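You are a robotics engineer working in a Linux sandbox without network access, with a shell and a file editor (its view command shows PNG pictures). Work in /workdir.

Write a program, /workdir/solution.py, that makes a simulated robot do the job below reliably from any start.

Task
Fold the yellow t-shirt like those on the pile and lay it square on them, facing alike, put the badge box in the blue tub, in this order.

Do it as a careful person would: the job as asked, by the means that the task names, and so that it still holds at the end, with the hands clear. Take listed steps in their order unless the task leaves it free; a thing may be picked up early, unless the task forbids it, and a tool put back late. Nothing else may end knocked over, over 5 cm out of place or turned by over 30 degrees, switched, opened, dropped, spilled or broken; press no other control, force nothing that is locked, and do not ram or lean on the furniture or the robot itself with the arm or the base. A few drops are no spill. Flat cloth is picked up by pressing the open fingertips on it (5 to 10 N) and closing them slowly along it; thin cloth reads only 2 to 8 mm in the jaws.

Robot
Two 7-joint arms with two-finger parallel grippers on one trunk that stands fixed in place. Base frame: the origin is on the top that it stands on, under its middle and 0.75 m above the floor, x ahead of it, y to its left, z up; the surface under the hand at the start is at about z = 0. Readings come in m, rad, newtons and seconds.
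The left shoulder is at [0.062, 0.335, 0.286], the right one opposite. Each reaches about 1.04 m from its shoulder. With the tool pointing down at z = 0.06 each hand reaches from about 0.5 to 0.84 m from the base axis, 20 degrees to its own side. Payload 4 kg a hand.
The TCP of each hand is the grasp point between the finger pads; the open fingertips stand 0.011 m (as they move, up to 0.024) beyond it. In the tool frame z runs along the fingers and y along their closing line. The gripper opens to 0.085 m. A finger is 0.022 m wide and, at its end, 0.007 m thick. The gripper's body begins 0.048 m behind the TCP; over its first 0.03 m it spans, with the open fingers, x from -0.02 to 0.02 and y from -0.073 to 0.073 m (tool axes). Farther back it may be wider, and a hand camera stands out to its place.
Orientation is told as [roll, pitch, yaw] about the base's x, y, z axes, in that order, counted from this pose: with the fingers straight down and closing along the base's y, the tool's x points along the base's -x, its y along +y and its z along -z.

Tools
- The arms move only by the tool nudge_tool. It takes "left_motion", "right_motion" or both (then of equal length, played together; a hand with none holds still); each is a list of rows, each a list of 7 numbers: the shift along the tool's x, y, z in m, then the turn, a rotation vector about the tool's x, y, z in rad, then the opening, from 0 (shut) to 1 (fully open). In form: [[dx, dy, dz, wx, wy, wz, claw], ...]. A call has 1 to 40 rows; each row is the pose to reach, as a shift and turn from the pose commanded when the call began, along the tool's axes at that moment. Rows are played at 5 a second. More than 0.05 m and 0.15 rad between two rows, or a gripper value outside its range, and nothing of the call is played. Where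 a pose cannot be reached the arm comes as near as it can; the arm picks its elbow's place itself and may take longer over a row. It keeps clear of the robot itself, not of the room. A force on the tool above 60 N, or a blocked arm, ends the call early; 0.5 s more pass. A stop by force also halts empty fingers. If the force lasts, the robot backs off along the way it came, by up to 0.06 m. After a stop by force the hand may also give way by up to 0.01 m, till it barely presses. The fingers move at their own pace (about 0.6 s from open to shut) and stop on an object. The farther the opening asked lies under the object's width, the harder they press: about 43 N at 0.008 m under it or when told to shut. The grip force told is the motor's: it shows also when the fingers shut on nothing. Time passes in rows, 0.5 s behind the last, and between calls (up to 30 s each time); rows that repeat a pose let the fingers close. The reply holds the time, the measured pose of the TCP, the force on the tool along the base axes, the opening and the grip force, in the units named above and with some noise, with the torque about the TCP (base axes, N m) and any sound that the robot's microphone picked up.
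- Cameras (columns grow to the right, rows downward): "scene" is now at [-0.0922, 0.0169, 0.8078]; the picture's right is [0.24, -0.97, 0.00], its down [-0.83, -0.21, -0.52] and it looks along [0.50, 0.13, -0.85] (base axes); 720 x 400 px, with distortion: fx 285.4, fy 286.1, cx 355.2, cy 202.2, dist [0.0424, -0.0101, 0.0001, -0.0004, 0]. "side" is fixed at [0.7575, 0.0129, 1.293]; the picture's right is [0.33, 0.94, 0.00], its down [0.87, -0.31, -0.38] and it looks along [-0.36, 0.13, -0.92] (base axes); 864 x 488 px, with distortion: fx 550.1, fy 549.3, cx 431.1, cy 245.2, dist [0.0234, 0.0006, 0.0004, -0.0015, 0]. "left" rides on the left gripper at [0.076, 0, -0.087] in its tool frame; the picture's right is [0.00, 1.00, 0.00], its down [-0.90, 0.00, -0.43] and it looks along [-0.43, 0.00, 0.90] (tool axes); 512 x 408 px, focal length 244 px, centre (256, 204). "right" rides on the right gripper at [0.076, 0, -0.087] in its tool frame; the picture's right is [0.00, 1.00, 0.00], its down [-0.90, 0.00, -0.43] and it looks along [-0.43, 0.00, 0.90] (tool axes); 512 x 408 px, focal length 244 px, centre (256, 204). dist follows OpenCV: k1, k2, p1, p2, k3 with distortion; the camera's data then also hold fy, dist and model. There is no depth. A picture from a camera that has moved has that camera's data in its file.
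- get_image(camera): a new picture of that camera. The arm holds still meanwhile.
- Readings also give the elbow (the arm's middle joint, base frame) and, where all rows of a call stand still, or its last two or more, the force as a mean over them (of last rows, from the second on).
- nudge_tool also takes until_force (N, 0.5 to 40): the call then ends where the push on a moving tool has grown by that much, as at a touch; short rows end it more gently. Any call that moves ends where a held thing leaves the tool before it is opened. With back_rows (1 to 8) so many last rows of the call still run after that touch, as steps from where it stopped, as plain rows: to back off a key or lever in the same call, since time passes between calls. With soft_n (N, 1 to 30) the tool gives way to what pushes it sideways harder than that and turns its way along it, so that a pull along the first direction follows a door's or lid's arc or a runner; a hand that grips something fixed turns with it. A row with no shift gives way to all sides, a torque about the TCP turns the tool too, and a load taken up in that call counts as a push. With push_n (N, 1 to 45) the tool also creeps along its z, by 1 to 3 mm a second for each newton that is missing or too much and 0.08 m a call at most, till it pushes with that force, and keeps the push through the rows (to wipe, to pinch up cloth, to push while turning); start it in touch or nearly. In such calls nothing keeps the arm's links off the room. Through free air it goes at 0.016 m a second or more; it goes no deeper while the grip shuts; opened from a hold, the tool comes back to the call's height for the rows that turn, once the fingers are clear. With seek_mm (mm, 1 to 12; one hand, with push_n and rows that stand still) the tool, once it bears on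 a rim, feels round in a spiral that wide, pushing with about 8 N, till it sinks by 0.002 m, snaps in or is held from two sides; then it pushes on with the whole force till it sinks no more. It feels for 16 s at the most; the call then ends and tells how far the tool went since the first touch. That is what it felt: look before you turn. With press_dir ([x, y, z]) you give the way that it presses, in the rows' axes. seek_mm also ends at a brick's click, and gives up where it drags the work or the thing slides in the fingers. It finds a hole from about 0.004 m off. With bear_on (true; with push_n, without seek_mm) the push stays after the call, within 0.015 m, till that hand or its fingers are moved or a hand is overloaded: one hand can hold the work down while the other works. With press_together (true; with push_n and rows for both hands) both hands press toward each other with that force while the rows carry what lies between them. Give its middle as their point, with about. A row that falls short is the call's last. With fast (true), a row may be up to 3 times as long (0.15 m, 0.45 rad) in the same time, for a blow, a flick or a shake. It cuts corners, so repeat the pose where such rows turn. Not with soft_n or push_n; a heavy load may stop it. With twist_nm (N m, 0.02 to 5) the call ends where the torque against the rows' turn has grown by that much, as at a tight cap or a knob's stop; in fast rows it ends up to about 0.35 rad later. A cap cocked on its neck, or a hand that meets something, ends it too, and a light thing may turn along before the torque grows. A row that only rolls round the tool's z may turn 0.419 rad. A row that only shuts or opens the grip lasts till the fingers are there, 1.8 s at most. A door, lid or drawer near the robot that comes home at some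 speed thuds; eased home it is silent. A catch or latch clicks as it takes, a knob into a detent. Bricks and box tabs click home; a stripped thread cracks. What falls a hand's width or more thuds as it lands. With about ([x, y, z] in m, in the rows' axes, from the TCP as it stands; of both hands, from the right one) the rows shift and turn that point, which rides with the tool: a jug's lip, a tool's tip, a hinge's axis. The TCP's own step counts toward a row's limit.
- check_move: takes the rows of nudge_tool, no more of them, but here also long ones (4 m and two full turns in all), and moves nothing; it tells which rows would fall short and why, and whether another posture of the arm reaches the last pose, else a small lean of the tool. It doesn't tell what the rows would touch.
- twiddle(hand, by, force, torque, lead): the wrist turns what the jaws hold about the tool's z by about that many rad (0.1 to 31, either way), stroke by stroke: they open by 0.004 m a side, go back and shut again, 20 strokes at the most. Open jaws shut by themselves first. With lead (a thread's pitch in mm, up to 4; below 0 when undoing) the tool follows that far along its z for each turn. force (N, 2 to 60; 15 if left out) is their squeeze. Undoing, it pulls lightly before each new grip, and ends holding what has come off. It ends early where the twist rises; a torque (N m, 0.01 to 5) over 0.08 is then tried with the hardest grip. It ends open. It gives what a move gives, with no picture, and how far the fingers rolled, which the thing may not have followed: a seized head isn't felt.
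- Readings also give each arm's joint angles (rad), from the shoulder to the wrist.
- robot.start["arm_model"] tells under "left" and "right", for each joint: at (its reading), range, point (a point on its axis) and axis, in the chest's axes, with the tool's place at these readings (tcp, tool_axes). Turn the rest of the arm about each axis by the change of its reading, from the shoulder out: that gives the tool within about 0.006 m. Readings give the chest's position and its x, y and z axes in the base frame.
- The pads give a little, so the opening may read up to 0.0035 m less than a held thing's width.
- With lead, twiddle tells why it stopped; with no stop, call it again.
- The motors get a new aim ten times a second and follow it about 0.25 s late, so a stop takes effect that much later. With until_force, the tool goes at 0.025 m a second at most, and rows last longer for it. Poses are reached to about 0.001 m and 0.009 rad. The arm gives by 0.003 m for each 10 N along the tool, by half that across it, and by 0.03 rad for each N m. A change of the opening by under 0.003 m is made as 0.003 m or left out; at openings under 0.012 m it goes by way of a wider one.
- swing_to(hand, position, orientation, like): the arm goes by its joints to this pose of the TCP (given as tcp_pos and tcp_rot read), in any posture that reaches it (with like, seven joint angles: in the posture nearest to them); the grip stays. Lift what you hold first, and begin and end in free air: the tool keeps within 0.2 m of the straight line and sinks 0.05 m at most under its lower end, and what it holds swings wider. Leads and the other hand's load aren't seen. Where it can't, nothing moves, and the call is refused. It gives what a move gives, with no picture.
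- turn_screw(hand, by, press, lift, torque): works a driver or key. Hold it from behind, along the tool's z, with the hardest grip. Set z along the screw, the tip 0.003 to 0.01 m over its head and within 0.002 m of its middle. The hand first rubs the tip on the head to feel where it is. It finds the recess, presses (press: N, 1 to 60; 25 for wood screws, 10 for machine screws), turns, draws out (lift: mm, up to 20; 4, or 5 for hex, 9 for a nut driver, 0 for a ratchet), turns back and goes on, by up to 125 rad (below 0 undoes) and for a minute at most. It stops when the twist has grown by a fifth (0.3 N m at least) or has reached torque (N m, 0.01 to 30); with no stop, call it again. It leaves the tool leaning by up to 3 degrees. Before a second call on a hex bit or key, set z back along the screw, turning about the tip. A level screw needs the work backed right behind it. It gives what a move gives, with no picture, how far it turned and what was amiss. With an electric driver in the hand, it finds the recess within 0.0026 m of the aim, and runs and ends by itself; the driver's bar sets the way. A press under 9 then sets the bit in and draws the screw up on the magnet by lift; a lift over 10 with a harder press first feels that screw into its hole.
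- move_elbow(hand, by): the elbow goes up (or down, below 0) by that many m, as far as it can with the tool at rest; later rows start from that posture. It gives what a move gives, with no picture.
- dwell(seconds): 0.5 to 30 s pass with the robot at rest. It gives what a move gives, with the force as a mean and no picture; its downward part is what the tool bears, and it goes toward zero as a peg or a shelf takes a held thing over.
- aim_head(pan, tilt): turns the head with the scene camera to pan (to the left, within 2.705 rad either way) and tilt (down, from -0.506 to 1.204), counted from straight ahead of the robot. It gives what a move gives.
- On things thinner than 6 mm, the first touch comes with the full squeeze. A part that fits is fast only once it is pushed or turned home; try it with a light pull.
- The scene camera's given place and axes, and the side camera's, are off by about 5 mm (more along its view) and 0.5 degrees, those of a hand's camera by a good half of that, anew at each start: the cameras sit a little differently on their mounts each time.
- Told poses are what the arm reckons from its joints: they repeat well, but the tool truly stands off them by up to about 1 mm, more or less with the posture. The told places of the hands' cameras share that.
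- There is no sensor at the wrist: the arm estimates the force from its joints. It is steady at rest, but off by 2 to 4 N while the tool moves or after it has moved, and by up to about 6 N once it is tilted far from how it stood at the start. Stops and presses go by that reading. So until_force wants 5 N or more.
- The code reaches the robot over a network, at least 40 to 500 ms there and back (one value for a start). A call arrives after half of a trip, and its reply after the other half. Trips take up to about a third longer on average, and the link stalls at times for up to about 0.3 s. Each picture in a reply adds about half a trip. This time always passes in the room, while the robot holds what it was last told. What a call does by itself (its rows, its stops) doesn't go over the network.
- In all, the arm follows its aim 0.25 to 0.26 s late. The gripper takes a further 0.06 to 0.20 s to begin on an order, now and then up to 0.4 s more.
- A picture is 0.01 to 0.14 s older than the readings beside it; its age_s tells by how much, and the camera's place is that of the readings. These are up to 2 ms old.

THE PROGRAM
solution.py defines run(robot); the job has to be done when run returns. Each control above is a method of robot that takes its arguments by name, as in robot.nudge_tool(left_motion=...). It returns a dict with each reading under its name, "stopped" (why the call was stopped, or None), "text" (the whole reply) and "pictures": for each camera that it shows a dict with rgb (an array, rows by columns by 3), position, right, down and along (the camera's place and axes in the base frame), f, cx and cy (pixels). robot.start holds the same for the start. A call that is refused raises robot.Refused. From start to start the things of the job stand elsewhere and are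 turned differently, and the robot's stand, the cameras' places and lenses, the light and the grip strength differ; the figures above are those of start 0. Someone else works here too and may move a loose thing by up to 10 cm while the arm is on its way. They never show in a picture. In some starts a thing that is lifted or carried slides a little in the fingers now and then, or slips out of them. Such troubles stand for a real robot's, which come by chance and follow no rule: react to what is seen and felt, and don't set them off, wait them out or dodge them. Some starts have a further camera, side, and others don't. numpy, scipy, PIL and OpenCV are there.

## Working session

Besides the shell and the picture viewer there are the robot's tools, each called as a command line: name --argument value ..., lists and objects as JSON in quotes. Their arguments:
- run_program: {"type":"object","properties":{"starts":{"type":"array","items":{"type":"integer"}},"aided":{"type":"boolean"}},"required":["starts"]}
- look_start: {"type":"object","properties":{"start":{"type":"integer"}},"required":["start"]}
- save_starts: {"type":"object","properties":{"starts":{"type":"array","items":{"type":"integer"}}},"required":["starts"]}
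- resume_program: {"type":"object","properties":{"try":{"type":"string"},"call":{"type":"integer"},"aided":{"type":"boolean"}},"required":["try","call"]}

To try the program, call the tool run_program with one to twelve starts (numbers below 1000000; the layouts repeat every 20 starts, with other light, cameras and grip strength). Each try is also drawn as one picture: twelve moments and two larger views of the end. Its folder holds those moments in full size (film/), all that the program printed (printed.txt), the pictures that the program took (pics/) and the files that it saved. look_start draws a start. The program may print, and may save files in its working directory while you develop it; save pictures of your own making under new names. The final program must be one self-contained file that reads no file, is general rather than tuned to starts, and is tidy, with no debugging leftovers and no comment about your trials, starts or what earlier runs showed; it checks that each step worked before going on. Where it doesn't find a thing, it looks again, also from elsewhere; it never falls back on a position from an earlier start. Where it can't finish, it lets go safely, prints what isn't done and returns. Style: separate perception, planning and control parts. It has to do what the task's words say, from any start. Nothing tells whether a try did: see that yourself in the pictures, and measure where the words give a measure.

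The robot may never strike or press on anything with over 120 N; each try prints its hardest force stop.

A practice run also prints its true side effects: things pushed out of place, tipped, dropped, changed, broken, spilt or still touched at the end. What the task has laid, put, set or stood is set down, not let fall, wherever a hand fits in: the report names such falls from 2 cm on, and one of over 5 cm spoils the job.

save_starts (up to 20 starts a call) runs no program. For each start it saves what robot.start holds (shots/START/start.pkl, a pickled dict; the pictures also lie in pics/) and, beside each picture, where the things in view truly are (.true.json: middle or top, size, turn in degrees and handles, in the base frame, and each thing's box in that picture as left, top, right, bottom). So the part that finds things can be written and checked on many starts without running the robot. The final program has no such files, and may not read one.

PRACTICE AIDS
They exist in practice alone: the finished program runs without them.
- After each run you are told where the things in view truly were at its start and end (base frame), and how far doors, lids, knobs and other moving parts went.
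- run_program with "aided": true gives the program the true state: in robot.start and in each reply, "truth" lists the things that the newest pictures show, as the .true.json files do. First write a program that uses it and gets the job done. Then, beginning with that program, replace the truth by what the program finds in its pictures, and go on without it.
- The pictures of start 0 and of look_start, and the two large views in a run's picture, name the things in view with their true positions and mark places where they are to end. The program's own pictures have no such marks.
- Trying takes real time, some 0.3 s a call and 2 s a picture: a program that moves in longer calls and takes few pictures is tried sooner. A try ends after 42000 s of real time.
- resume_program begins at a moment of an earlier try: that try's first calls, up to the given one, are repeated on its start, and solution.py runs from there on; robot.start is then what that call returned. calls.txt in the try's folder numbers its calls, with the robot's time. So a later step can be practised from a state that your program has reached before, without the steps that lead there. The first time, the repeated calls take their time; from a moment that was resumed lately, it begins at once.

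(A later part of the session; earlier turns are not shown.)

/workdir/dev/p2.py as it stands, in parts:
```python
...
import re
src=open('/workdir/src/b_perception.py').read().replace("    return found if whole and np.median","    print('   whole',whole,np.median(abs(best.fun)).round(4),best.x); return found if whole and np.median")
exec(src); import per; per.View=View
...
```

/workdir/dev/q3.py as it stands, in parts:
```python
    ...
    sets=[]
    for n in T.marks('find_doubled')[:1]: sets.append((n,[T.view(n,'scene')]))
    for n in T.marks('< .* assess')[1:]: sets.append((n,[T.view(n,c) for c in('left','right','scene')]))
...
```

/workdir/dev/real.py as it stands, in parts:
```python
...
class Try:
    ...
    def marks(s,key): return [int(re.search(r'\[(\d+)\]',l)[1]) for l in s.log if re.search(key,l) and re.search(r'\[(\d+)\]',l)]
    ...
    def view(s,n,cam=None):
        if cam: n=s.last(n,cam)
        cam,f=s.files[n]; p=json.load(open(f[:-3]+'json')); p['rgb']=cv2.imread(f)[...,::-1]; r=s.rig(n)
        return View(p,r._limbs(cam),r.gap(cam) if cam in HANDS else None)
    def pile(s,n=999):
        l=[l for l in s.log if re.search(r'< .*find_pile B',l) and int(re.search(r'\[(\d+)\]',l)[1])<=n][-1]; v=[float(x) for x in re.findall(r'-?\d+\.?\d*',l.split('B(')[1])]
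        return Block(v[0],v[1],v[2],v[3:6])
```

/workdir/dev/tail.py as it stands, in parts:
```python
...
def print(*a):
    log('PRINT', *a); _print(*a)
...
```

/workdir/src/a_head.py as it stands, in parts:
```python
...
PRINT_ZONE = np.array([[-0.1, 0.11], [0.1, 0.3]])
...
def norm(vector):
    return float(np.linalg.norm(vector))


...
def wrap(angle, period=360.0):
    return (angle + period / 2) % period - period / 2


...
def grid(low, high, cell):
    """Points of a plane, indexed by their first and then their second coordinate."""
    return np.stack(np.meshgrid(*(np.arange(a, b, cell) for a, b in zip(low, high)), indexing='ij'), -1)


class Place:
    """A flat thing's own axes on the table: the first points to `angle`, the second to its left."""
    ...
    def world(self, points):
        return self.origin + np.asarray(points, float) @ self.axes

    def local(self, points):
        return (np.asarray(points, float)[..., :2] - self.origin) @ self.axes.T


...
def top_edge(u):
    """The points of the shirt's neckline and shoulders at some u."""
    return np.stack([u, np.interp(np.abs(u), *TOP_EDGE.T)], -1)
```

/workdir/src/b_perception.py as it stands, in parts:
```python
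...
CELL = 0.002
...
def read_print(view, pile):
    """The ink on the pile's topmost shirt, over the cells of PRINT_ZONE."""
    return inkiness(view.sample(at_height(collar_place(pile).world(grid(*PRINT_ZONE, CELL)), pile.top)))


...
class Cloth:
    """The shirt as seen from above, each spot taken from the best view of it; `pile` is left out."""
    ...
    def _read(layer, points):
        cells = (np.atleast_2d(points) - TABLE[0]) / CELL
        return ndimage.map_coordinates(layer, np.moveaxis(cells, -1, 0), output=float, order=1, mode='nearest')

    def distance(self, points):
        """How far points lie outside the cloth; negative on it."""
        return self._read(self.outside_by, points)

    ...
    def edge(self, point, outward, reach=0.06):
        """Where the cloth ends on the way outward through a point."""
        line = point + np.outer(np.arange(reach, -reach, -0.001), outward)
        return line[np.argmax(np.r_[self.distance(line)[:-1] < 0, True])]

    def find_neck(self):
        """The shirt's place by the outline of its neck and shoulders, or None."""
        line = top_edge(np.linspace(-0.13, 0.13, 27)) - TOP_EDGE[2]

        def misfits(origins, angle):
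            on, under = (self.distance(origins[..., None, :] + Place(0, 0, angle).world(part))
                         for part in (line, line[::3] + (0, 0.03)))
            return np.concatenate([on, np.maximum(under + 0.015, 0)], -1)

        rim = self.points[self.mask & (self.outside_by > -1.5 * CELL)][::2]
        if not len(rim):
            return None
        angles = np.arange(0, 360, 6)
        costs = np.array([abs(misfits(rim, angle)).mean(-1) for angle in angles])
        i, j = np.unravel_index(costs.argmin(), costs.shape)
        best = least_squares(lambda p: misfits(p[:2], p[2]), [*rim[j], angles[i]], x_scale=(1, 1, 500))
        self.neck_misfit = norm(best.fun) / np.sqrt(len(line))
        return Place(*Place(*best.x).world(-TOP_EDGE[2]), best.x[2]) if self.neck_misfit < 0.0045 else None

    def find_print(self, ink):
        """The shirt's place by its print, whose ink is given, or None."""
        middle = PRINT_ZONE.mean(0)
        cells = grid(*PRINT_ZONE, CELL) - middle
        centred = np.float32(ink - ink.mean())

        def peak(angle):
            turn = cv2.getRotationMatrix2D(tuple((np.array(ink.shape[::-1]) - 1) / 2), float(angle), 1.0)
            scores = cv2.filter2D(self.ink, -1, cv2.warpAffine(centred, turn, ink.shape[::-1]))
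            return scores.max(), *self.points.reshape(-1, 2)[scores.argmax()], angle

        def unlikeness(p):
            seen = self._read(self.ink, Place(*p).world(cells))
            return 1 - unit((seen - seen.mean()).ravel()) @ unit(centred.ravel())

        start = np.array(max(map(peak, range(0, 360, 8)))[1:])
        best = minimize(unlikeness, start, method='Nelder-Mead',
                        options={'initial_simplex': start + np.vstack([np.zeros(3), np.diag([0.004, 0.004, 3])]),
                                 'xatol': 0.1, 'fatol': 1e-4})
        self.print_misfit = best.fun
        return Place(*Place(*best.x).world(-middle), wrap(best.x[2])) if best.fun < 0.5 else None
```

View /workdir/sim/v.png

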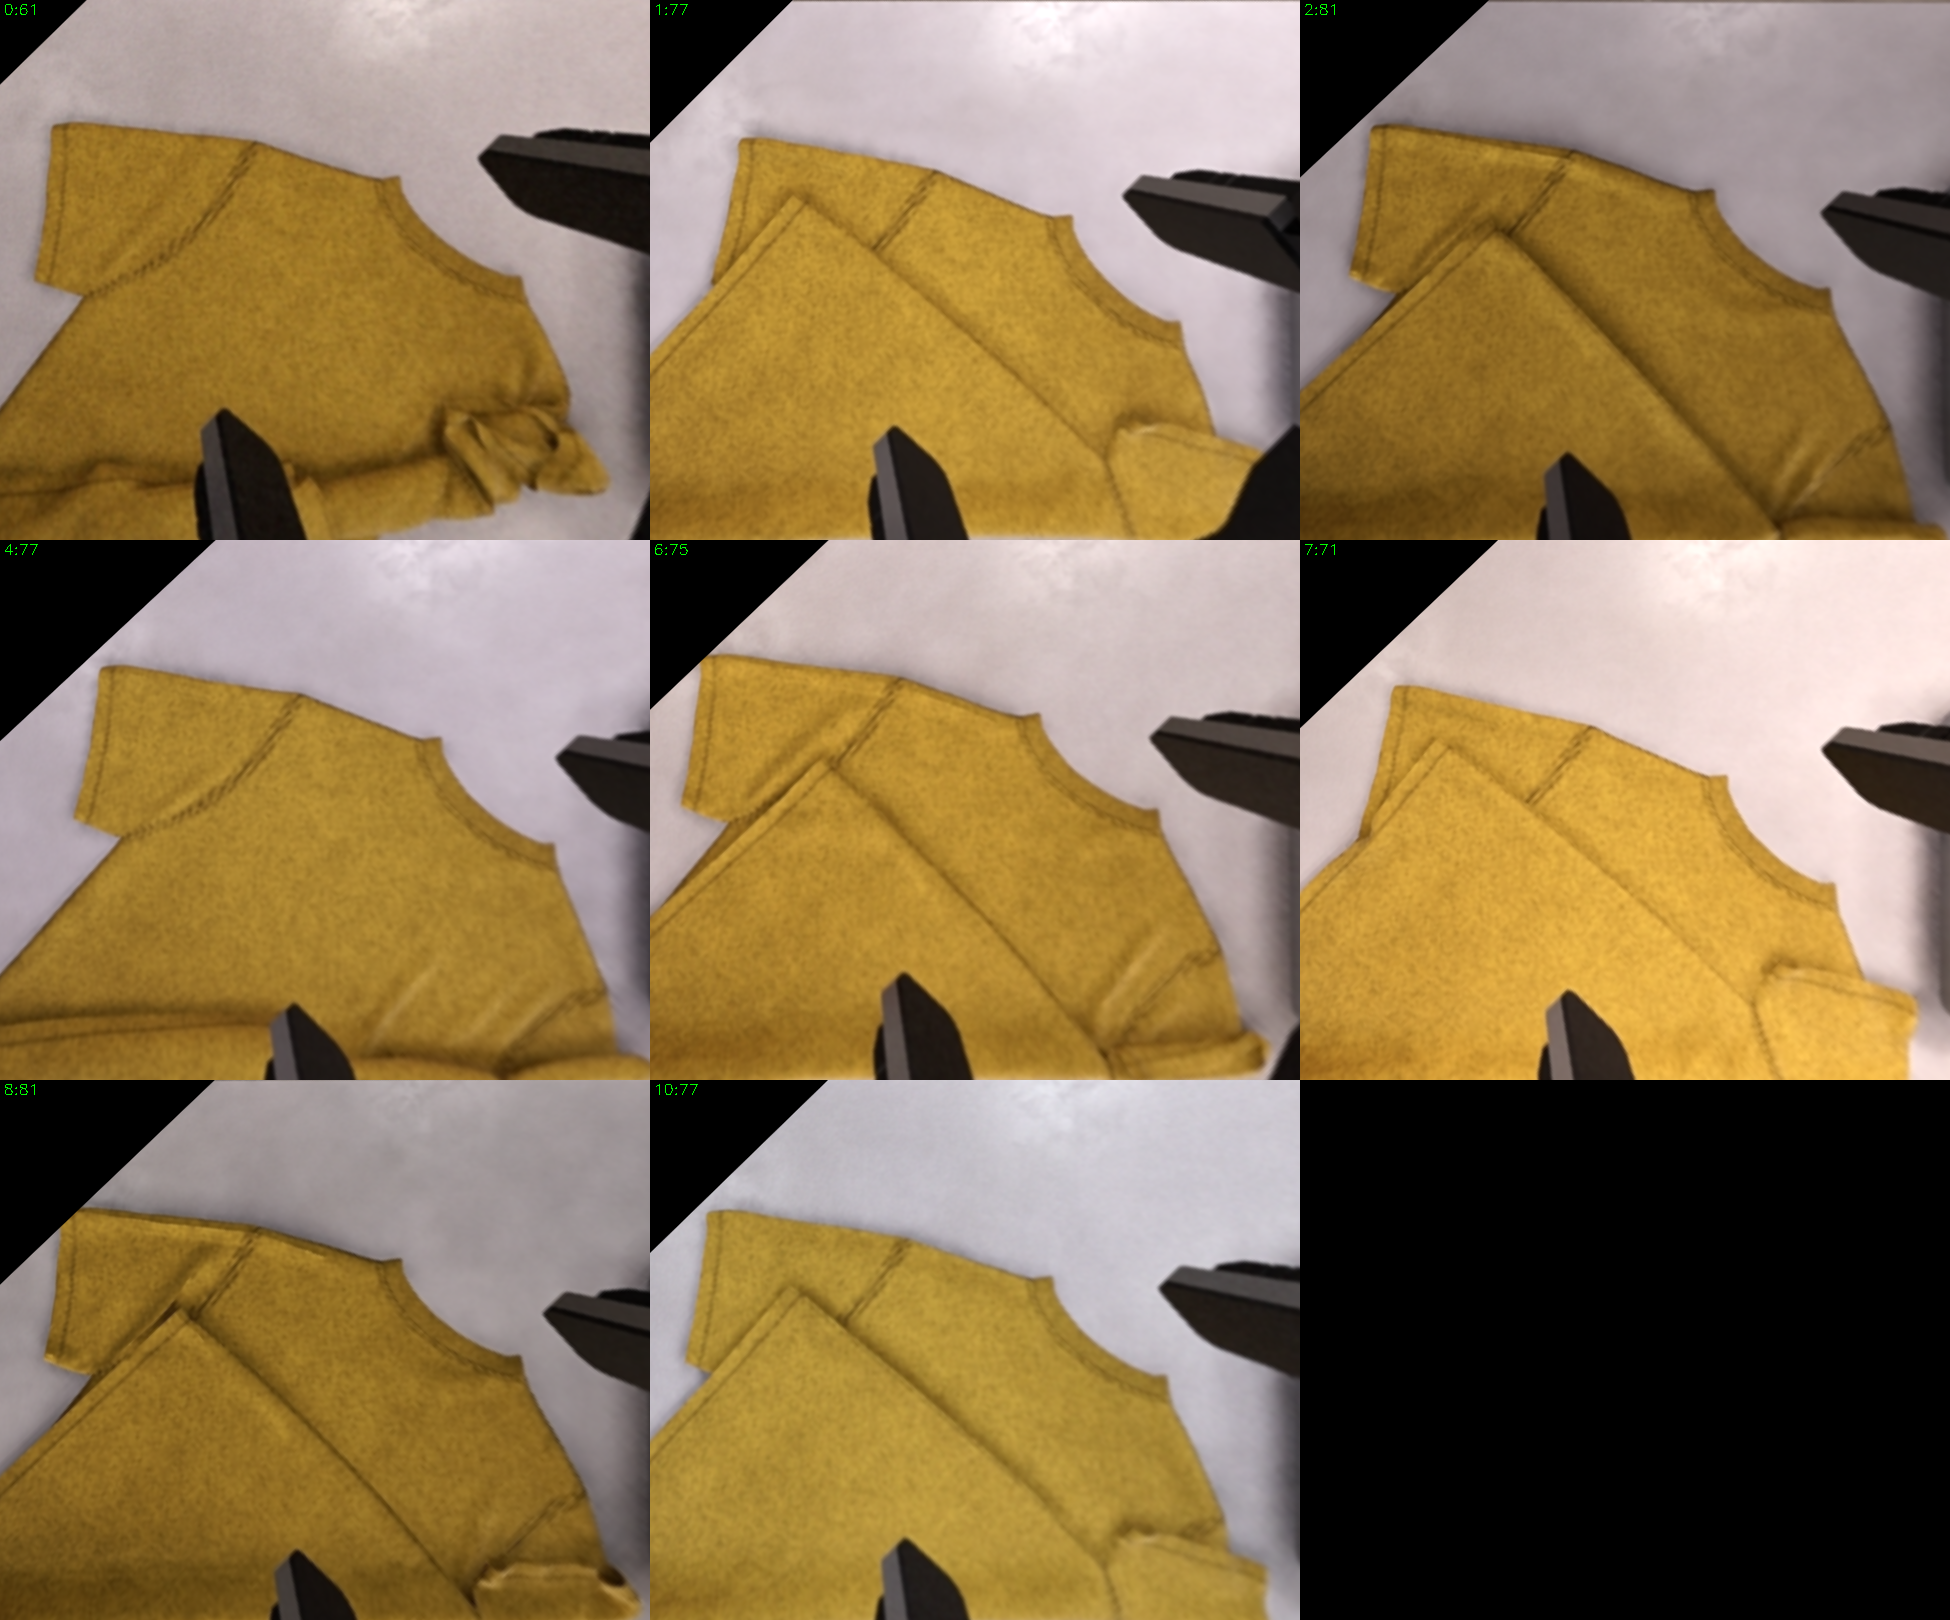

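```bash
cd /workdir; sed -i 's/^TOP_EDGE = .*/TOP_EDGE = np.array([(0.0, 0.02), (0.04, 0.016), (0.077, 0.0), (0.092, 0.013), (0.212, 0.065), (0.374, 0.18)])/; s/^HALF_SPAN, HALF_WIDTH, SHIRT_LENGTH = .*/HALF_SPAN, HALF_WIDTH, SHIRT_LENGTH = 0.374, 0.235, 0.68/' src/a_head.py
cd dev; cat > q5.py <<'EOF'
from real import *
us=np.array([0,.02,.04,.055,.068,.077,.085,.092,.11,.13,.15,.18,.212,.25,.3,.35])
print(us)
rows=[]
for lane in (0,1,2,3,4,6,7,8,10,11):
    T=Try('006',lane); pile=T.pile(); n=T.marks('find_doubled')[0]
    ks=[k for k,(c,f) in T.files.items() if k>n and c=='right']
    if not ks: continue
    c=Cloth([T.view(min(ks))],pile); a=c.find_neck(); print(lane,round(c.neck_misfit,4),a and (a.origin,round(a.angle)))
    if a is None: continue
    for s in(1,-1):
        d=np.array([a.local(c.edge(a.world(top_edge(s*u)),-a.axes[1],.04))[1]-top_edge(u)[1] for u in us]); print('   ',s,np.rint(d*1000).astype(int)); rows.append(d)
print(np.median(rows,0)*1000)
EOF
python q5.py; python q3.py
```

```text
[0.    0.02  0.04  0.055 0.068 0.077 0.085 0.092 0.11  0.13  0.15  0.18  0.212 0.25  0.3   0.35 ]
0 0.0021 (array([ 0.512, -0.056]), 52)
    1 [  0   1   0   1  -1   1   1  -1  -1  -1  -2  -4  -5 -10 -14 -17]
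    -1 [  0   1   0   3   5   5  -3  -4  -1  -1  -4 -14 -24 -40 -40 -40]
1 0.0011 (array([ 0.468, -0.073]), 46)
    1 [  1   1  -1   1   2   1   2   0   1   0  -1  -1  -2  -5  -9 -10]
    -1 [  1   1   0   2   2   2  -1   0   0   0  -1 -14 -27 -40 -40 -40]
2 0.0014 (array([ 0.497, -0.07 ]), 49)
    1 [  0   2   0   4   1   1   1   1   0  -1  -2  -4  -4  -6  -9 -15]
    -1 [  0   1   0   2   1   2   1   0   1   1  -1  -2  -1 -25 -40 -40]
3 0.0036 (array([0.349, 0.248]), 236)
    1 [-8 -4 -3  1  6 10  4  1  0 -3 -3  6 14 19 39 39]
    -1 [ -8  -8  -9  -4   0   3  -5 -12 -22 -34 -40 -40 -40 -40 -40 -40]
4 0.0015 (array([ 0.486, -0.094]), 47)
    1 [ 0  2  1  2  2  0  0  0  0 -1 -2 -3 -3 -3 -6 -9]
    -1 [  0   1  -1   2   3   3  -1  -3   0   1   1   1   4 -21 -40 -40]
6 0.0014 (array([ 0.515, -0.046]), 51)
    1 [ -1   2  -1   1  -1   1   1   0   2  -1  -3  -5  -7 -11 -15 -20]
    -1 [ -1   0  -1   1   2   2  -1  -1   1   0   1   1   3 -12 -40 -40]
7 0.0028 (array([ 0.325, -0.176]), 33)
    1 [  2  -1  -2   2   1   0  -3  -2   1   1  -2 -10 -27 -39 -40 -40]
    -1 [  2   4  -2   4   9  12   5  -2 -12 -23 -34 -40 -40 -40 -40 -40]
8 0.0015 (array([ 0.51 , -0.058]), 51)
    1 [  0   1   0   1   0   1  -1   1   0  -1  -1  -1  -1  -5  -8 -12]
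    -1 [  0   1   0   2   2   1  -1  -1   0   0  -2  -2  -2  -2 -25 -40]
10 0.0012 (array([ 0.491, -0.056]), 49)
    1 [  0   1   0   2  -1   2   3   0   1   1   1   1  -2  -7 -10 -16]
    -1 [  0  -1  -1   2   1   2  -1   0   1   1   1   1   1 -20 -40 -40]
11 0.0037 (array([ 0.291, -0.266]), 41)
    1 [-20 -17 -14  -6   0   4  -3  -5   1   6  17  23   5 -36 -40 -40]
    -1 [-20 -20 -19 -13  -9  -5 -13 -19 -28 -38 -40 -40 -40 -40 -40 -40]
[  0.    1.   -1.    2.    1.    2.   -1.   -0.5   0.   -0.5  -2.   -2.5  -2.5 -16.  -40.  -40. ]
0 58 neck 0.0024 (array([ 0.521, -0.057]), 51) print 0.63 None 0.16 0.14 0.79
0 74 neck 0.0018 (array([ 0.389, -0.206]), 1) print 0.08 (array([ 0.402, -0.204]), 2) 0.32 0.14 0.78
1 74 neck 0.0015 (array([ 0.475, -0.079]), 47) print 0.69 None 0.20 0.14 0.75
1 90 neck 0.0039 (array([ 0.394, -0.208]), 5) print 0.11 (array([ 0.413, -0.217]), 4) 0.38 0.21 0.69
2 78 neck 0.0021 (array([ 0.506, -0.063]), 50) print 0.79 None 0.14 0.13 0.73
3 68 neck 0.0070 None print 0.65 None 0.15 0.12 0.72
4 74 neck 0.0028 (array([ 0.47 , -0.092]), 48) print 0.71 None 0.16 0.13 0.73
4 90 neck 0.0031 (array([ 0.353, -0.177]), -2) print 0.25 (array([ 0.361, -0.178]), -3) 0.32 0.16 0.76
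5 87 neck 0.0157 None print 0.65 None 0.46 0.08 1.08
6 72 neck 0.0015 (array([ 0.503, -0.056]), 51) print 0.72 None 0.14 0.11 0.82
6 88 neck 0.0028 (array([ 0.345, -0.209]), -1) print 0.46 (array([ 0.352, -0.21 ]), 0) 0.48 0.35 0.87
7 68 neck 0.0024 (array([ 0.444, -0.081]), 46) print 0.67 None 0.15 0.11 0.69
7 84 neck 0.0017 (array([ 0.376, -0.207]), 2) print 0.11 (array([ 0.381, -0.209]), 0) 0.54 0.34 0.85
8 78 neck 0.0025 (array([ 0.511, -0.054]), 51) print 0.72 None 0.20 0.15 0.82
8 94 neck 0.0048 None print 0.57 None 0.31 0.11 0.66
9 81 neck 0.0170 None print 0.73 None 0.35 0.07 0.75
10 74 neck 0.0046 None print 0.69 None 0.17 0.11 0.74
10 90 neck 0.0029 (array([ 0.355, -0.213]), -2) print 0.31 (array([ 0.358, -0.21 ]), -5) 0.33 0.15 0.87
11 79 neck 0.0059 None print 0.65 None 0.16 0.14 0.84
11 95 neck 0.0017 (array([ 0.451, -0.208]), 8) print 0.29 (array([ 0.46 , -0.214]), 7) 0.40 0.15 0.85
```

```bash
cd /workdir; python - <<'EOF'
s=open('src/b_perception.py').read()
a=s.index('    def find_neck('); b=s.index('    def find_print(')
s=s[:a]+'''    def find_neck(self):
        """The shirt's place by the outline of its neck and shoulders, or None."""
        line = top_edge(np.linspace(-0.13, 0.13, 27))

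        def misfits(origins, angle):
            on, under = (origins[..., None, :] + Place(0, 0, angle).world(part - top_edge(0.0))
                         for part in (line, line[::3] + (0, 0.03)))
            return np.concatenate([self.distance(on), np.maximum(self.distance(under) + 0.015, 0),
                                   0.02 * (1 - self._read(self.seen.view(np.uint8), on))], -1)

        rim = self.points[self.mask & (self.outside_by > -1.5 * CELL)][::2]
        if not len(rim):
            return None
        angles = np.arange(0, 360, 5)
        costs = np.array([np.linalg.norm(misfits(rim, angle), axis=-1) for angle in angles])
        best = min((least_squares(lambda p: misfits(p[:2], p[2]), [*rim[costs[i].argmin()], angles[i]],
                                  x_scale=(1, 1, 500)) for i in costs.min(1).argsort()[:8]), key=lambda fit: fit.cost)
        self.neck_misfit = norm(best.fun) / np.sqrt(len(line))
        return Place(*Place(*best.x).world(-top_edge(0.0)), wrap(best.x[2])) if self.neck_misfit < 0.003 else None

'''+s[b:]
open('src/b_perception.py','w').write(s)
EOF
sed -i 's/^TOP_EDGE = .*/TOP_EDGE = np.array([(0.0, 0.02), (0.04, 0.016), (0.077, 0.001), (0.092, 0.013), (0.212, 0.063), (0.374, 0.17)])/' src/a_head.py
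cd dev; python q5.py | grep -v '^   '; python q3.py | cut -c1-120
cat > q6.py <<'EOF'
from real import *
for lane in range(12):
    T=Try('006',lane); n=T.marks('< .*find_pile B')[-1]; pile=T.pile(); v=T.view(n,'left')
    ts=[t for d in T.calls if d['n']<=n for t in d['r'].get('truth') or [] if t['name'].startswith('folded')][-2:]
    ink=read_print(v,pile); G=grid(*PRINT_ZONE,CELL); m=G[ink>.5]
    print(lane,pile.origin,round(pile.angle,1),pile.size,[(t['centre'],t['yaw']) for t in ts],'ink',np.percentile(m,.5,axis=0),np.percentile(m,99.5,axis=0),'cam',v.position)
EOF
python q6.py
```

```text
[0.    0.02  0.04  0.055 0.068 0.077 0.085 0.092 0.11  0.13  0.15  0.18  0.212 0.25  0.3   0.35 ]
0 0.0017 (array([ 0.51 , -0.059]), 51)
1 0.0011 (array([ 0.468, -0.074]), 46)
2 0.0014 (array([ 0.498, -0.069]), 50)
3 0.0067 None
4 0.0015 (array([ 0.486, -0.094]), 47)
6 0.0014 (array([ 0.515, -0.046]), 51)
7 0.0016 (array([ 0.448, -0.078]), 45)
8 0.0015 (array([ 0.51 , -0.058]), 51)
10 0.0014 (array([ 0.491, -0.056]), 49)
11 0.006 None
[  0.    1.    0.    2.    1.    0.   -1.   -0.    0.5   0.5   0.   -0.5  -0.5  -6.5 -13.5 -25. ]
0 58 neck 0.0021 (array([ 0.522, -0.056]), 51) print 0.63 None 0.20 0.33 0.74
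0 74 neck 0.0017 (array([ 0.388, -0.206]), 1) print 0.08 (array([ 0.402, -0.204]), 2) 0.35 0.41 0.78
1 74 neck 0.0013 (array([ 0.475, -0.079]), 47) print 0.69 None 0.16 0.35 0.73
1 90 neck 0.0040 None print 0.11 (array([ 0.413, -0.217]), 4) 0.35 0.35 0.72
2 78 neck 0.0018 (array([ 0.505, -0.065]), 50) print 0.79 None 0.18 0.34 0.83
3 68 neck 0.0057 None print 0.65 None 0.15 0.30 0.79
4 74 neck 0.0039 None print 0.71 None 0.15 0.30 0.64
4 90 neck 0.0032 None print 0.25 (array([ 0.361, -0.178]), -3) 0.31 0.29 0.67
5 87 neck 0.0158 None print 0.65 None 0.44 0.24 0.82
6 72 neck 0.0013 (array([ 0.503, -0.056]), 51) print 0.72 None 0.19 0.31 0.89
6 88 neck 0.0029 (array([ 0.345, -0.209]), -1) print 0.46 (array([ 0.352, -0.21 ]), 0) 0.42 0.38 0.87
7 68 neck 0.0023 (array([ 0.444, -0.081]), 46) print 0.67 None 0.15 0.24 0.67
7 84 neck 0.0017 (array([ 0.376, -0.207]), 2) print 0.11 (array([ 0.381, -0.209]), 0) 0.32 0.27 0.66
8 78 neck 0.0023 (array([ 0.51 , -0.055]), 51) print 0.72 None 0.16 0.35 0.80
8 94 neck 0.0049 None print 0.57 None 0.30 0.38 0.83
9 81 neck 0.0171 None print 0.73 None 0.34 0.25 0.73
10 74 neck 0.0013 (array([ 0.494, -0.07 ]), 49) print 0.69 None 0.17 0.35 0.74
10 90 neck 0.0030 (array([ 0.355, -0.214]), -2) print 0.31 (array([ 0.358, -0.21 ]), -5) 0.35 0.34 0.76
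11 79 neck 0.0057 None print 0.65 None 0.20 0.29 0.77
11 95 neck 0.0016 (array([ 0.451, -0.208]), 8) print 0.29 (array([ 0.46 , -0.214]), 7) 0.40 0.32 0.86
0 [0.379 0.731] 3.0 [0.365 0.288 0.042] [([0.376, 0.734, 0.035], 93.0), ([0.372, 0.728, 0.015], 90.0)] ink [-0.068  0.164] [0.066 0.262] cam [0.367 0.814 0.512]
1 [0.372 0.734] 0.0 [0.366 0.288 0.043] [([0.376, 0.732, 0.035], 91.0), ([0.37, 0.728, 0.015], 89.0)] ink [-0.071  0.162] [0.066 0.264] cam [0.359 0.826 0.512]
2 [0.378 0.732] 1.0 [0.366 0.287 0.045] [([0.376, 0.732, 0.035], 91.0), ([0.37, 0.728, 0.015], 89.0)] ink [-0.07   0.162] [0.068 0.264] cam [0.364 0.826 0.512]
3 [0.376 0.735] 1.0 [0.362 0.284 0.045] [([0.376, 0.732, 0.035], 91.0), ([0.37, 0.728, 0.015], 89.0)] ink [-0.07  0.16] [0.066 0.262] cam [0.366 0.818 0.514]
4 [0.379 0.729] 2.0 [0.362 0.284 0.042] [([0.377, 0.726, 0.035], 92.0), ([0.371, 0.721, 0.015], 89.0)] ink [-0.068  0.16 ] [0.068 0.26 ] cam [0.365 0.822 0.512]
5 [0.378 0.731] 1.0 [0.358 0.281 0.042] [([0.376, 0.732, 0.035], 91.0), ([0.37, 0.728, 0.015], 89.0)] ink [-0.068  0.158] [0.066 0.258] cam [0.365 0.823 0.511]
6 [0.372 0.732] 1.0 [0.364 0.287 0.045] [([0.376, 0.732, 0.035], 91.0), ([0.37, 0.728, 0.015], 89.0)] ink [-0.07   0.158] [0.068 0.262] cam [0.357 0.822 0.513]
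7 [0.38  0.727] 0.0 [0.368 0.288 0.045] [([0.376, 0.732, 0.035], 91.0), ([0.37, 0.728, 0.015], 89.0)] ink [-0.074  0.162] [0.066 0.264] cam [0.367 0.82  0.513]
8 [0.379 0.731] 0.0 [0.368 0.29  0.045] [([0.376, 0.732, 0.035], 91.0), ([0.37, 0.728, 0.015], 89.0)] ink [-0.07   0.164] [0.068 0.266] cam [0.369 0.814 0.512]
9 [0.371 0.734] 0.0 [0.366 0.286 0.043] [([0.376, 0.732, 0.035], 91.0), ([0.37, 0.728, 0.015], 89.0)] ink [-0.072  0.162] [0.066 0.264] cam [0.357 0.828 0.512]
10 [0.375 0.728] 0.0 [0.362 0.285 0.044] [([0.376, 0.732, 0.035], 91.0), ([0.37, 0.728, 0.015], 89.0)] ink [-0.072  0.16 ] [0.064 0.26 ] cam [0.363 0.821 0.514]
11 [0.377 0.732] 0.0 [0.368 0.289 0.042] [([0.376, 0.732, 0.035], 91.0), ([0.37, 0.728, 0.015], 89.0)] ink [-0.072  0.162] [0.066 0.264] cam [0.363 0.826 0.51 ]
```

```bash
cd /workdir/sim; sed -n 1,60p cloth.py | cut -c1-260; grep -n -i "print\|uv" render.py | cut -c1-300
```

```text
"""local stand-in cloth: small-step position based dynamics"""
import numpy as np,cv2
from scipy.spatial import Delaunay
from jit import jit,I,F,V
HALF=[(0,.03),(.04,.024),(.074,0),(.201,.055),(.367,.174),(.275,.298),(.24,.281),(.232,.45),(.228,.675)]
OUT=np.array(HALF+[(-u,v) for u,v in HALF[:0:-1]])
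def mesh(s):
    B=[]
    for a,b in zip(OUT,np.roll(OUT,-1,0)):
        n=max(1,round(np.linalg.norm(b-a)/s)); B+=[a+(b-a)*k/n for k in range(n)]
    c=(OUT*1000).astype(np.float32); rng=np.random.default_rng(0)
    for j,v in enumerate(np.arange(0,.7,s*.866)):
        for u in np.arange(-20,21)*s+j%2*s/2:
            if cv2.pointPolygonTest(c,(u*1000,v*1000),True)>550*s: B.append(np.array([u,v])+rng.normal(0,.06*s,2))
    U=np.array(B); T=Delaunay(U).simplices
    ar=lambda t:((U[t[1]]-U[t[0]])[0]*(U[t[2]]-U[t[0]])[1]-(U[t[1]]-U[t[0]])[1]*(U[t[2]]-U[t[0]])[0])/2
    T=np.array([t if ar(t)>0 else t[::-1] for t in T if abs(ar(t))>1e-6 and cv2.pointPolygonTest(c,tuple(U[t].mean(0)*1000),True)>.5])
    ed={}
    for t in T:
        for k in range(3): ed.setdefault(tuple(sorted((t[k],t[k-1]))),[]).append(t[k-2])
    return U,T,ed
SP=.022; UV,TRI,_ed=mesh(SP); N=len(UV); NT=len(TRI); NE=len(_ed)
H=.0004; HH=H*H; SUB=10; GH=H*H*9.81; TH=.003; MASS=.15/N
def coloured(L):
    L=list(L); out=[]
    while L:
        used=set(); rest=[]
        for e in L:
            if used&set(e): rest.append(e)
            else: out.append(e); used|=set(e)
        L=rest
    return out
EDG=np.array(coloured(sorted(_ed,key=lambda e:np.random.default_rng(e[0]*7919+e[1]).random())))
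POS=V(N); PRE=V(N); DV=V(N); ACC=V(N); MOV=V(N); HELD=I(N); RUV=V(N); RUV[:,:2]=UV
E0=I(NE); E1=I(NE); EL=F(NE); E0[:],E1[:]=EDG.T; EL[:]=np.linalg.norm(UV[E0]-UV[E1],axis=1)
T0=I(NT); T1=I(NT); T2=I(NT); T0[:],T1[:],T2[:]=TRI.T
_b=[(e[0],e[1],*o) for e,o in _ed.items() if len(o)==2]; NB=len(_b); BI=I(NB*4); BI[:]=np.ravel(_b); BW=V(NB)
for k,q in enumerate(_b):
    x=UV[list(q)]; cr=lambda a,b:abs(a[0]*b[1]-a[1]*b[0]); cot=lambda a,b:a@b/cr(a,b)
    e0,e1,e2,e3,e4=x[1]-x[0],x[2]-x[0],x[3]-x[0],x[2]-x[1],x[3]-x[1]
    c1,c2,c3,c4=cot(e0,e1),cot(e0,e2),cot(-e0,e3),cot(-e0,e4)
    BW[k]=np.array([c3+c4,c1+c2,-c1-c3,-c2-c4])*np.sqrt(1/((cr(e0,e1)+cr(e0,e2))/2))
AREA=.365/N
PAR=F(16); CNT=I(16)   # PAR: 0 bend,1 mu cloth,2 mu table,3 damping,4 compression,5 max speed^2 ; CNT: 0 self,1 obstacle,2 caps,3 boxes,4 attach,5 frames
def params(lb=.012,mu=.7,mut=.7,damp=1.5,comp=.01): PAR[:5]=[lb**3*9.81/AREA*HH,mu,mut,1-damp*H,comp]
params()
UP=V(4); UP[0,2]=1; UP[1,:3]=[1,1,1]; UP[2,:3]=[1,37,1369]
MC=12000; CI=I(MC*4); CW=V(MC); CN=V(MC)
OI=I(MC*2); OW=V(MC); ON=V(MC); OV=V(MC); OD=F(MC)
CA=V(64); CB=V(64); CAV=V(64); CBV=V(64); CR=F(64); CMU=F(64); CSKIP=I(64)
BC=V(16); BX=V(16); BY=V(16); BS=V(16); BV=V(16)
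AI=I(3000); AW=V(1000); AT=V(1000); AV=V(1000); AF=V(1000)
EYE=V(4); EYE[:]=np.eye(4)
HEAD=I(8192); NEXT=I(N); CAP=25*GH
@jit
def rebuild():
    for i in range(8192): HEAD[i]=-1
    lo=POS[0]; hi=lo
    for i in range(N):
        p=POS[i]; lo=min(lo,p); hi=max(hi,p)
54:    """parts: (points, normals, triangles, material, uv or None)"""
60:    for P,Nn,T,m,uv in parts:
64:        SA[nv:nv+n,:3]=np.c_[np.zeros((n,2)) if uv is None else uv,.72+.36*Nn@LIGHT]*z[:,None]
76:    return P,n/(np.linalg.norm(n,axis=1)[:,None]+1e-12),C.TRI,1,C.UV
```

```bash
cd /workdir; grep -h -A3 "push_n" runs/00[456]*/log.txt | cut -c1-200 | grep -v "^--" | head -60; sed -n 1,60p runs/006_start1/log.txt | cut -c1-160
```

```text
   [63] nudge_tool 6 {'push_n': 8.0} t=128.7 dt=8.0 real=897 23:41 
        r [0.582 0.149 0.026] F[-1.8 -1.7  8. ] w=0.0043 g=6.4 q[ 0.7  1.3 -0.1  0.6  0.1  1.3 -1. ]
< [63] t=128.7 pinch None
< [63] t=128.7 take_side (,left)
   [76] nudge_tool 6 {'push_n': 8.0} t=159.7 dt=7.8 real=804 00:23 
        l [0.602 0.094 0.026] F[-0.2 -1.3  7.9] w=0.0048 g=12.7 q[ 0.5  1.   0.2  1.3 -0.2  0.9 -0.4]
        r [0.202 0.076 0.028] F[ 1.3 -1.5  7.7] w=0.0043 g=43.0 q[ 1.1  0.7 -0.2  1.9  0.2  0.5 -1.4]
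< [76] t=159.7 pinch None
   [79] nudge_tool 6 {'push_n': 8.0} t=141.3 dt=7.9 real=869 23:34 
        r [0.553 0.129 0.026] F[-1.2 -0.5  7.8] w=0.0044 g=9.5 q[ 0.8  1.1  0.2  0.8 -0.2  1.2 -1. ]
< [79] t=141.3 pinch None
< [79] t=141.3 take_side (,left)
   [94] nudge_tool 6 {'push_n': 8.0} t=171.3 dt=3.1 real=303 00:13 
        r [ 0.378 -0.022  0.027] F[-0.3  0.3  7.8] w=0.0052 g=28.7 q[ 0.4  0.8 -0.5  1.9  0.6  0.7 -0.6]
< [94] t=171.3 pinch None
< [94] t=171.3 pick_up right
   [79] nudge_tool 6 {'push_n': 8.0} t=154.3 dt=7.8 real=1180 23:50 
        r [0.553 0.111 0.027] F[-0.6 -0.5  7.8] w=0.0056 g=5.5 q[ 0.8  1.1  0.2  0.9 -0.2  1.1 -0.9]
< [79] t=154.3 pinch None
< [79] t=154.3 take_side (,left)
   [84] nudge_tool 6 {'push_n': 8.0} t=136.3 dt=7.5 real=1080 23:27 
        r [0.511 0.125 0.027] F[-1.9  0.3  7.5] w=0.0048 g=8.8 q[ 0.8  1.1  0.   1.  -0.   1.  -1.1]
< [84] t=136.3 pinch None
< [84] t=136.3 take_side (,left)
   [99] nudge_tool 6 {'push_n': 8.0} t=161.5 dt=3.6 real=361 00:04 
        r [ 0.318 -0.082  0.03 ] F[-1.9  1.8  7.7] w=0.0044 g=34.5 q[ 0.3  0.7 -0.7  2.1  0.9  0.6 -0.9]
< [99] t=161.5 pinch None
< [99] t=161.5 pick_up right
   [83] nudge_tool 6 {'push_n': 8.0} t=157.4 dt=8.2 real=994 00:02 
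        r [0.562 0.1   0.026] F[-0.5 -0.5  7.6] w=0.0053 g=5.4 q[ 0.7  1.1 -0.   0.9  0.   1.1 -1. ]
< [83] t=157.4 pinch None
< [83] t=157.4 take_side (,left)
   [79] nudge_tool 6 {'push_n': 8.0} t=132.7 dt=7.6 real=803 23:30 
        r [0.56  0.077 0.026] F[-0.1 -2.6  8.6] w=0.0048 g=5.6 q[ 0.7  1.1 -0.   1.   0.   1.  -1. ]
< [79] t=132.7 pinch None
< [79] t=132.7 take_side (,left)
   [92] nudge_tool 6 {'push_n': 8.0} t=160.6 dt=7.8 real=778 00:12 
        l [0.402 0.338 0.029] F[-1.2  0.5  7.4] w=0.0067 g=12.1 q[ 2.7 -0.7  2.6  2.2  0.8  0.5 -2.4]
        r [ 0.628 -0.062  0.026] F[-1.3  1.   7.4] w=0.0041 g=8.5 q[ 0.4  1.  -0.   1.1  0.   1.  -0.7]
< [92] t=160.6 pinch None
   [77] nudge_tool 6 {'push_n': 8.0} t=131.4 dt=7.6 real=867 23:28 
        r [0.569 0.105 0.026] F[-4.2  1.3  7.9] w=0.0045 g=8.1 q[ 0.8  1.1  0.2  0.9 -0.2  1.2 -0.9]
< [77] t=131.4 pinch None
< [77] t=131.4 take_side (,left)
   [92] nudge_tool 6 {'push_n': 8.0} t=162.8 dt=7.4 real=575 00:10 
        r [0.402 0.017 0.026] F[-2.5  1.   9.1] w=0.0039 g=5.9 q[ 0.5  0.8 -0.4  1.7  0.5  0.7 -0.4]
< [92] t=162.8 pinch None
< [92] t=162.8 pick_up right
   [73] nudge_tool 6 {'push_n': 8.0} t=144.3 dt=3.8 real=391 23:27 
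        r [0.536 0.109 0.026] F[0.5 1.4 7.4] w=0.0041 g=25.0 q[ 0.8  1.1  0.2  1.  -0.2  1.1 -0.9]
< [73] t=144.3 pinch None
< [73] t=144.3 take_side (,left)
   [88] nudge_tool 6 {'push_n': 8.0} t=175.1 dt=4.0 real=415 00:07 
        r [ 0.359 -0.015  0.029] F[-2.7  3.8  8.7] w=0.0065 g=14.1 q[ 0.5  0.8 -0.5  1.9  0.6  0.6 -0.6]
< [88] t=175.1 pinch None
< [88] t=175.1 pick_up right
   [83] nudge_tool 6 {'push_n': 8.0} t=146.2 dt=7.6 real=1057 23:47 
        r [0.561 0.084 0.026] F[1.2 0.8 7.6] w=0.0044 g=6.3 q[ 0.7  1.1 -0.   1.   0.   1.1 -1. ]
< [83] t=146.2 pinch None
< [83] t=146.2 take_side (,left)
LANE 1 Thu Dec 31 21:24:07 2026
> [0] survey
   [1] swing_to   t=7.3 dt=7.3 real=24 21:24 
        r [ 0.43  -0.19   0.444] F[-0.2  0.5 -0.6] w=0.0851 g=0.1 q[ 0.4  0.2  0.   1.2 -0.   1.7  0. ]
   [2] swing_to   t=15.4 dt=8.1 real=31 21:25 
        l [0.588 0.609 0.384] F[-0.9 -2.1  1. ] w=0.0851 g=0.1 q[-0.4  0.7  0.1  0.6 -0.1  1.8  0. ]
   [3] aim_head   t=16.7 dt=1.3 real=6 21:25 
> [3] find_tub
   [4] nudge_tool 2 {'fast': True} t=17.9 dt=1.2 real=4 21:25 
        l [0.589 0.61  0.383] F[-0.2 -0.6 -1.2] w=0.0851 g=0.1 q[-0.6  0.7 -0.3  0.6  0.2  1.8  0.4]
   [5] get_image  {'camera': 'left'} t=17.9 dt=0.0 real=2 21:25 
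   [6] nudge_tool 3 {'fast': True} t=19.7 dt=1.8 real=7 21:25 
        l [0.631 0.696 0.223] F[ 0.6 -0.3 -1.5] w=0.0851 g=0.2 q[-0.6  1.  -0.2  0.6  0.2  1.5  0.5]
   [7] get_image  {'camera': 'left'} t=19.7 dt=0.0 real=2 21:25 
< [7] t=19.7 find_tub B([0.651 0.704] 89 [0.15  0.11  0.035])
> [7] find_box
   [8] nudge_tool 3 {'fast': True} t=21.5 dt=1.8 real=5 21:25 
        l [0.588 0.609 0.384] F[ 0.7 -1.5 -0.7] w=0.0851 g=0.0 q[-0.6  0.7 -0.2  0.6  0.2  1.8  0.4]
   [9] get_image  {'camera': 'left'} t=21.5 dt=0.0 real=2 21:25 
   [10] nudge_tool 3 {'fast': True} t=23.3 dt=1.8 real=5 21:25 
        l [0.644 0.506 0.224] F[ 0.6 -0.9 -0.6] w=0.0851 g=0.1 q[-0.4  0.8 -0.2  0.9  0.2  1.4  0.2]
   [11] get_image  {'camera': 'left'} t=23.3 dt=0.0 real=2 21:25 
< [11] t=23.3 find_box B([0.655 0.507] 80 [0.075 0.05  0.03 ])
> [11] find_tray
   [12] nudge_tool 1  t=24.6 dt=1.3 real=4 21:25 
        l [0.645 0.507 0.243] F[-1.  -1.6 -1.2] w=0.0851 g=0.1 q[-0.4  0.8 -0.2  0.9  0.2  1.5  0.2]
   [13] get_image  {'camera': 'left'} t=24.6 dt=0.0 real=2 21:25 
< [13] t=24.6 find_tray B([0.655 0.506] 74 [0.105 0.085 0.009])
> [13] find_pile
   [14] nudge_tool 6 {'fast': True} t=27.2 dt=2.6 real=10 21:25 
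        l [0.378 0.74  0.425] F[-1.1 -2.2  0.6] w=0.0851 g=0.1 q[-0.8  0.5  0.1  0.8 -0.1  1.8 -0.6]
   [15] get_image  {'camera': 'left'} t=27.2 dt=0.0 real=3 21:25 
< [15] t=27.2 find_pile B([0.371 0.734] 0 [0.368 0.29  0.04 ])
   [16] nudge_tool 7 {'fast': True} t=29.8 dt=2.6 real=10 21:26 
        l [0.37  0.734 0.104] F[ 1.1 -2.   0.5] w=0.0 g=23.3 q[-1.3  0.8 -0.7  1.6  0.6  1.   0.5]
   [17] nudge_tool 14 {'until_force': 6} t=32.5 dt=2.7 real=15 21:26 STOP stopped in row 10 (left hand): the force on the tool changed by as much as was asked; 
        l [0.371 0.735 0.067] F[-1.5 -1.3  1.7] w=0.0 g=19.3 q[-1.3  0.8 -0.6  1.6  0.6  0.9  0.4]
> [17] find_pile
   [18] nudge_tool 7 {'fast': True} t=35.4 dt=2.9 real=18 21:26 
        l [0.36  0.753 0.422] F[ 0.6 -1.6  1.3] w=0.0851 g=0.0 q[-0.9  0.5  0.2  0.8 -0.1  1.8 -0.6]
   [19] get_image  {'camera': 'left'} t=35.4 dt=0.0 real=2 21:26 
< [19] t=35.4 find_pile B([0.372 0.734] 0 [0.366 0.288 0.043])
< [19] t=35.4 survey None
> [19] slide_tray
> [19] find_tray
   [20] nudge_tool 6 {'fast': True} t=38.5 dt=3.1 real=11 21:26 
        l [0.643 0.508 0.244] F[ 1.7 -1.  -0.1] w=0.0851 g=0.1 q[-0.4  0.8 -0.2  0.9  0.1  1.5  0.2]
   [21] get_image  {'camera': 'left'} t=38.5 dt=0.0 real=3 21:26 
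< [21] t=38.5 find_tray B([0.656 0.507] 74 [0.105 0.085 0.009])
> [21] find_box
   [22] nudge_tool 1  t=40.8 dt=2.3 real=8 21:27 
        l [0.646 0.506 0.223] F[ 0.1 -2.3  1.2] w=0.0851 g=0.0 q[-0.4  0.8 -0.2  0.9  0.1  1.4  0.2]
   [23] get_image  {'camera': 'left'} t=40.8 dt=0.0 real=2 21:27 
< [23] t=40.8 find_box B([0.655 0.506] 80 [0.075 0.05  0.03 ])
   [24] nudge_tool 7 {'fast': True} t=44.1 dt=3.3 real=13 21:27 
        l [0.656 0.506 0.077] F[-0.3 -0.4 -1.7] w=0.0851 g=0.1 q[-0.1  1.   0.3  1.1 -0.3  1.1 -0.9]
   [25] get_image  {'camera': 'left'} t=44.1 dt=0.0 real=2 21:27 
   [26] nudge_tool 8 {'until_force': 8} t=46.8 dt=2.7 real=11 21:27 
        l [0.656 0.506 0.037] F[ 0.9 -1.2  0.3] w=0.0851 g=0.0 q[-0.1  1.   0.3  1.1 -0.3  1.  -0.9]
   [27] nudge_tool 6  t=50.1 dt=3.3 real=20 21:27 
```

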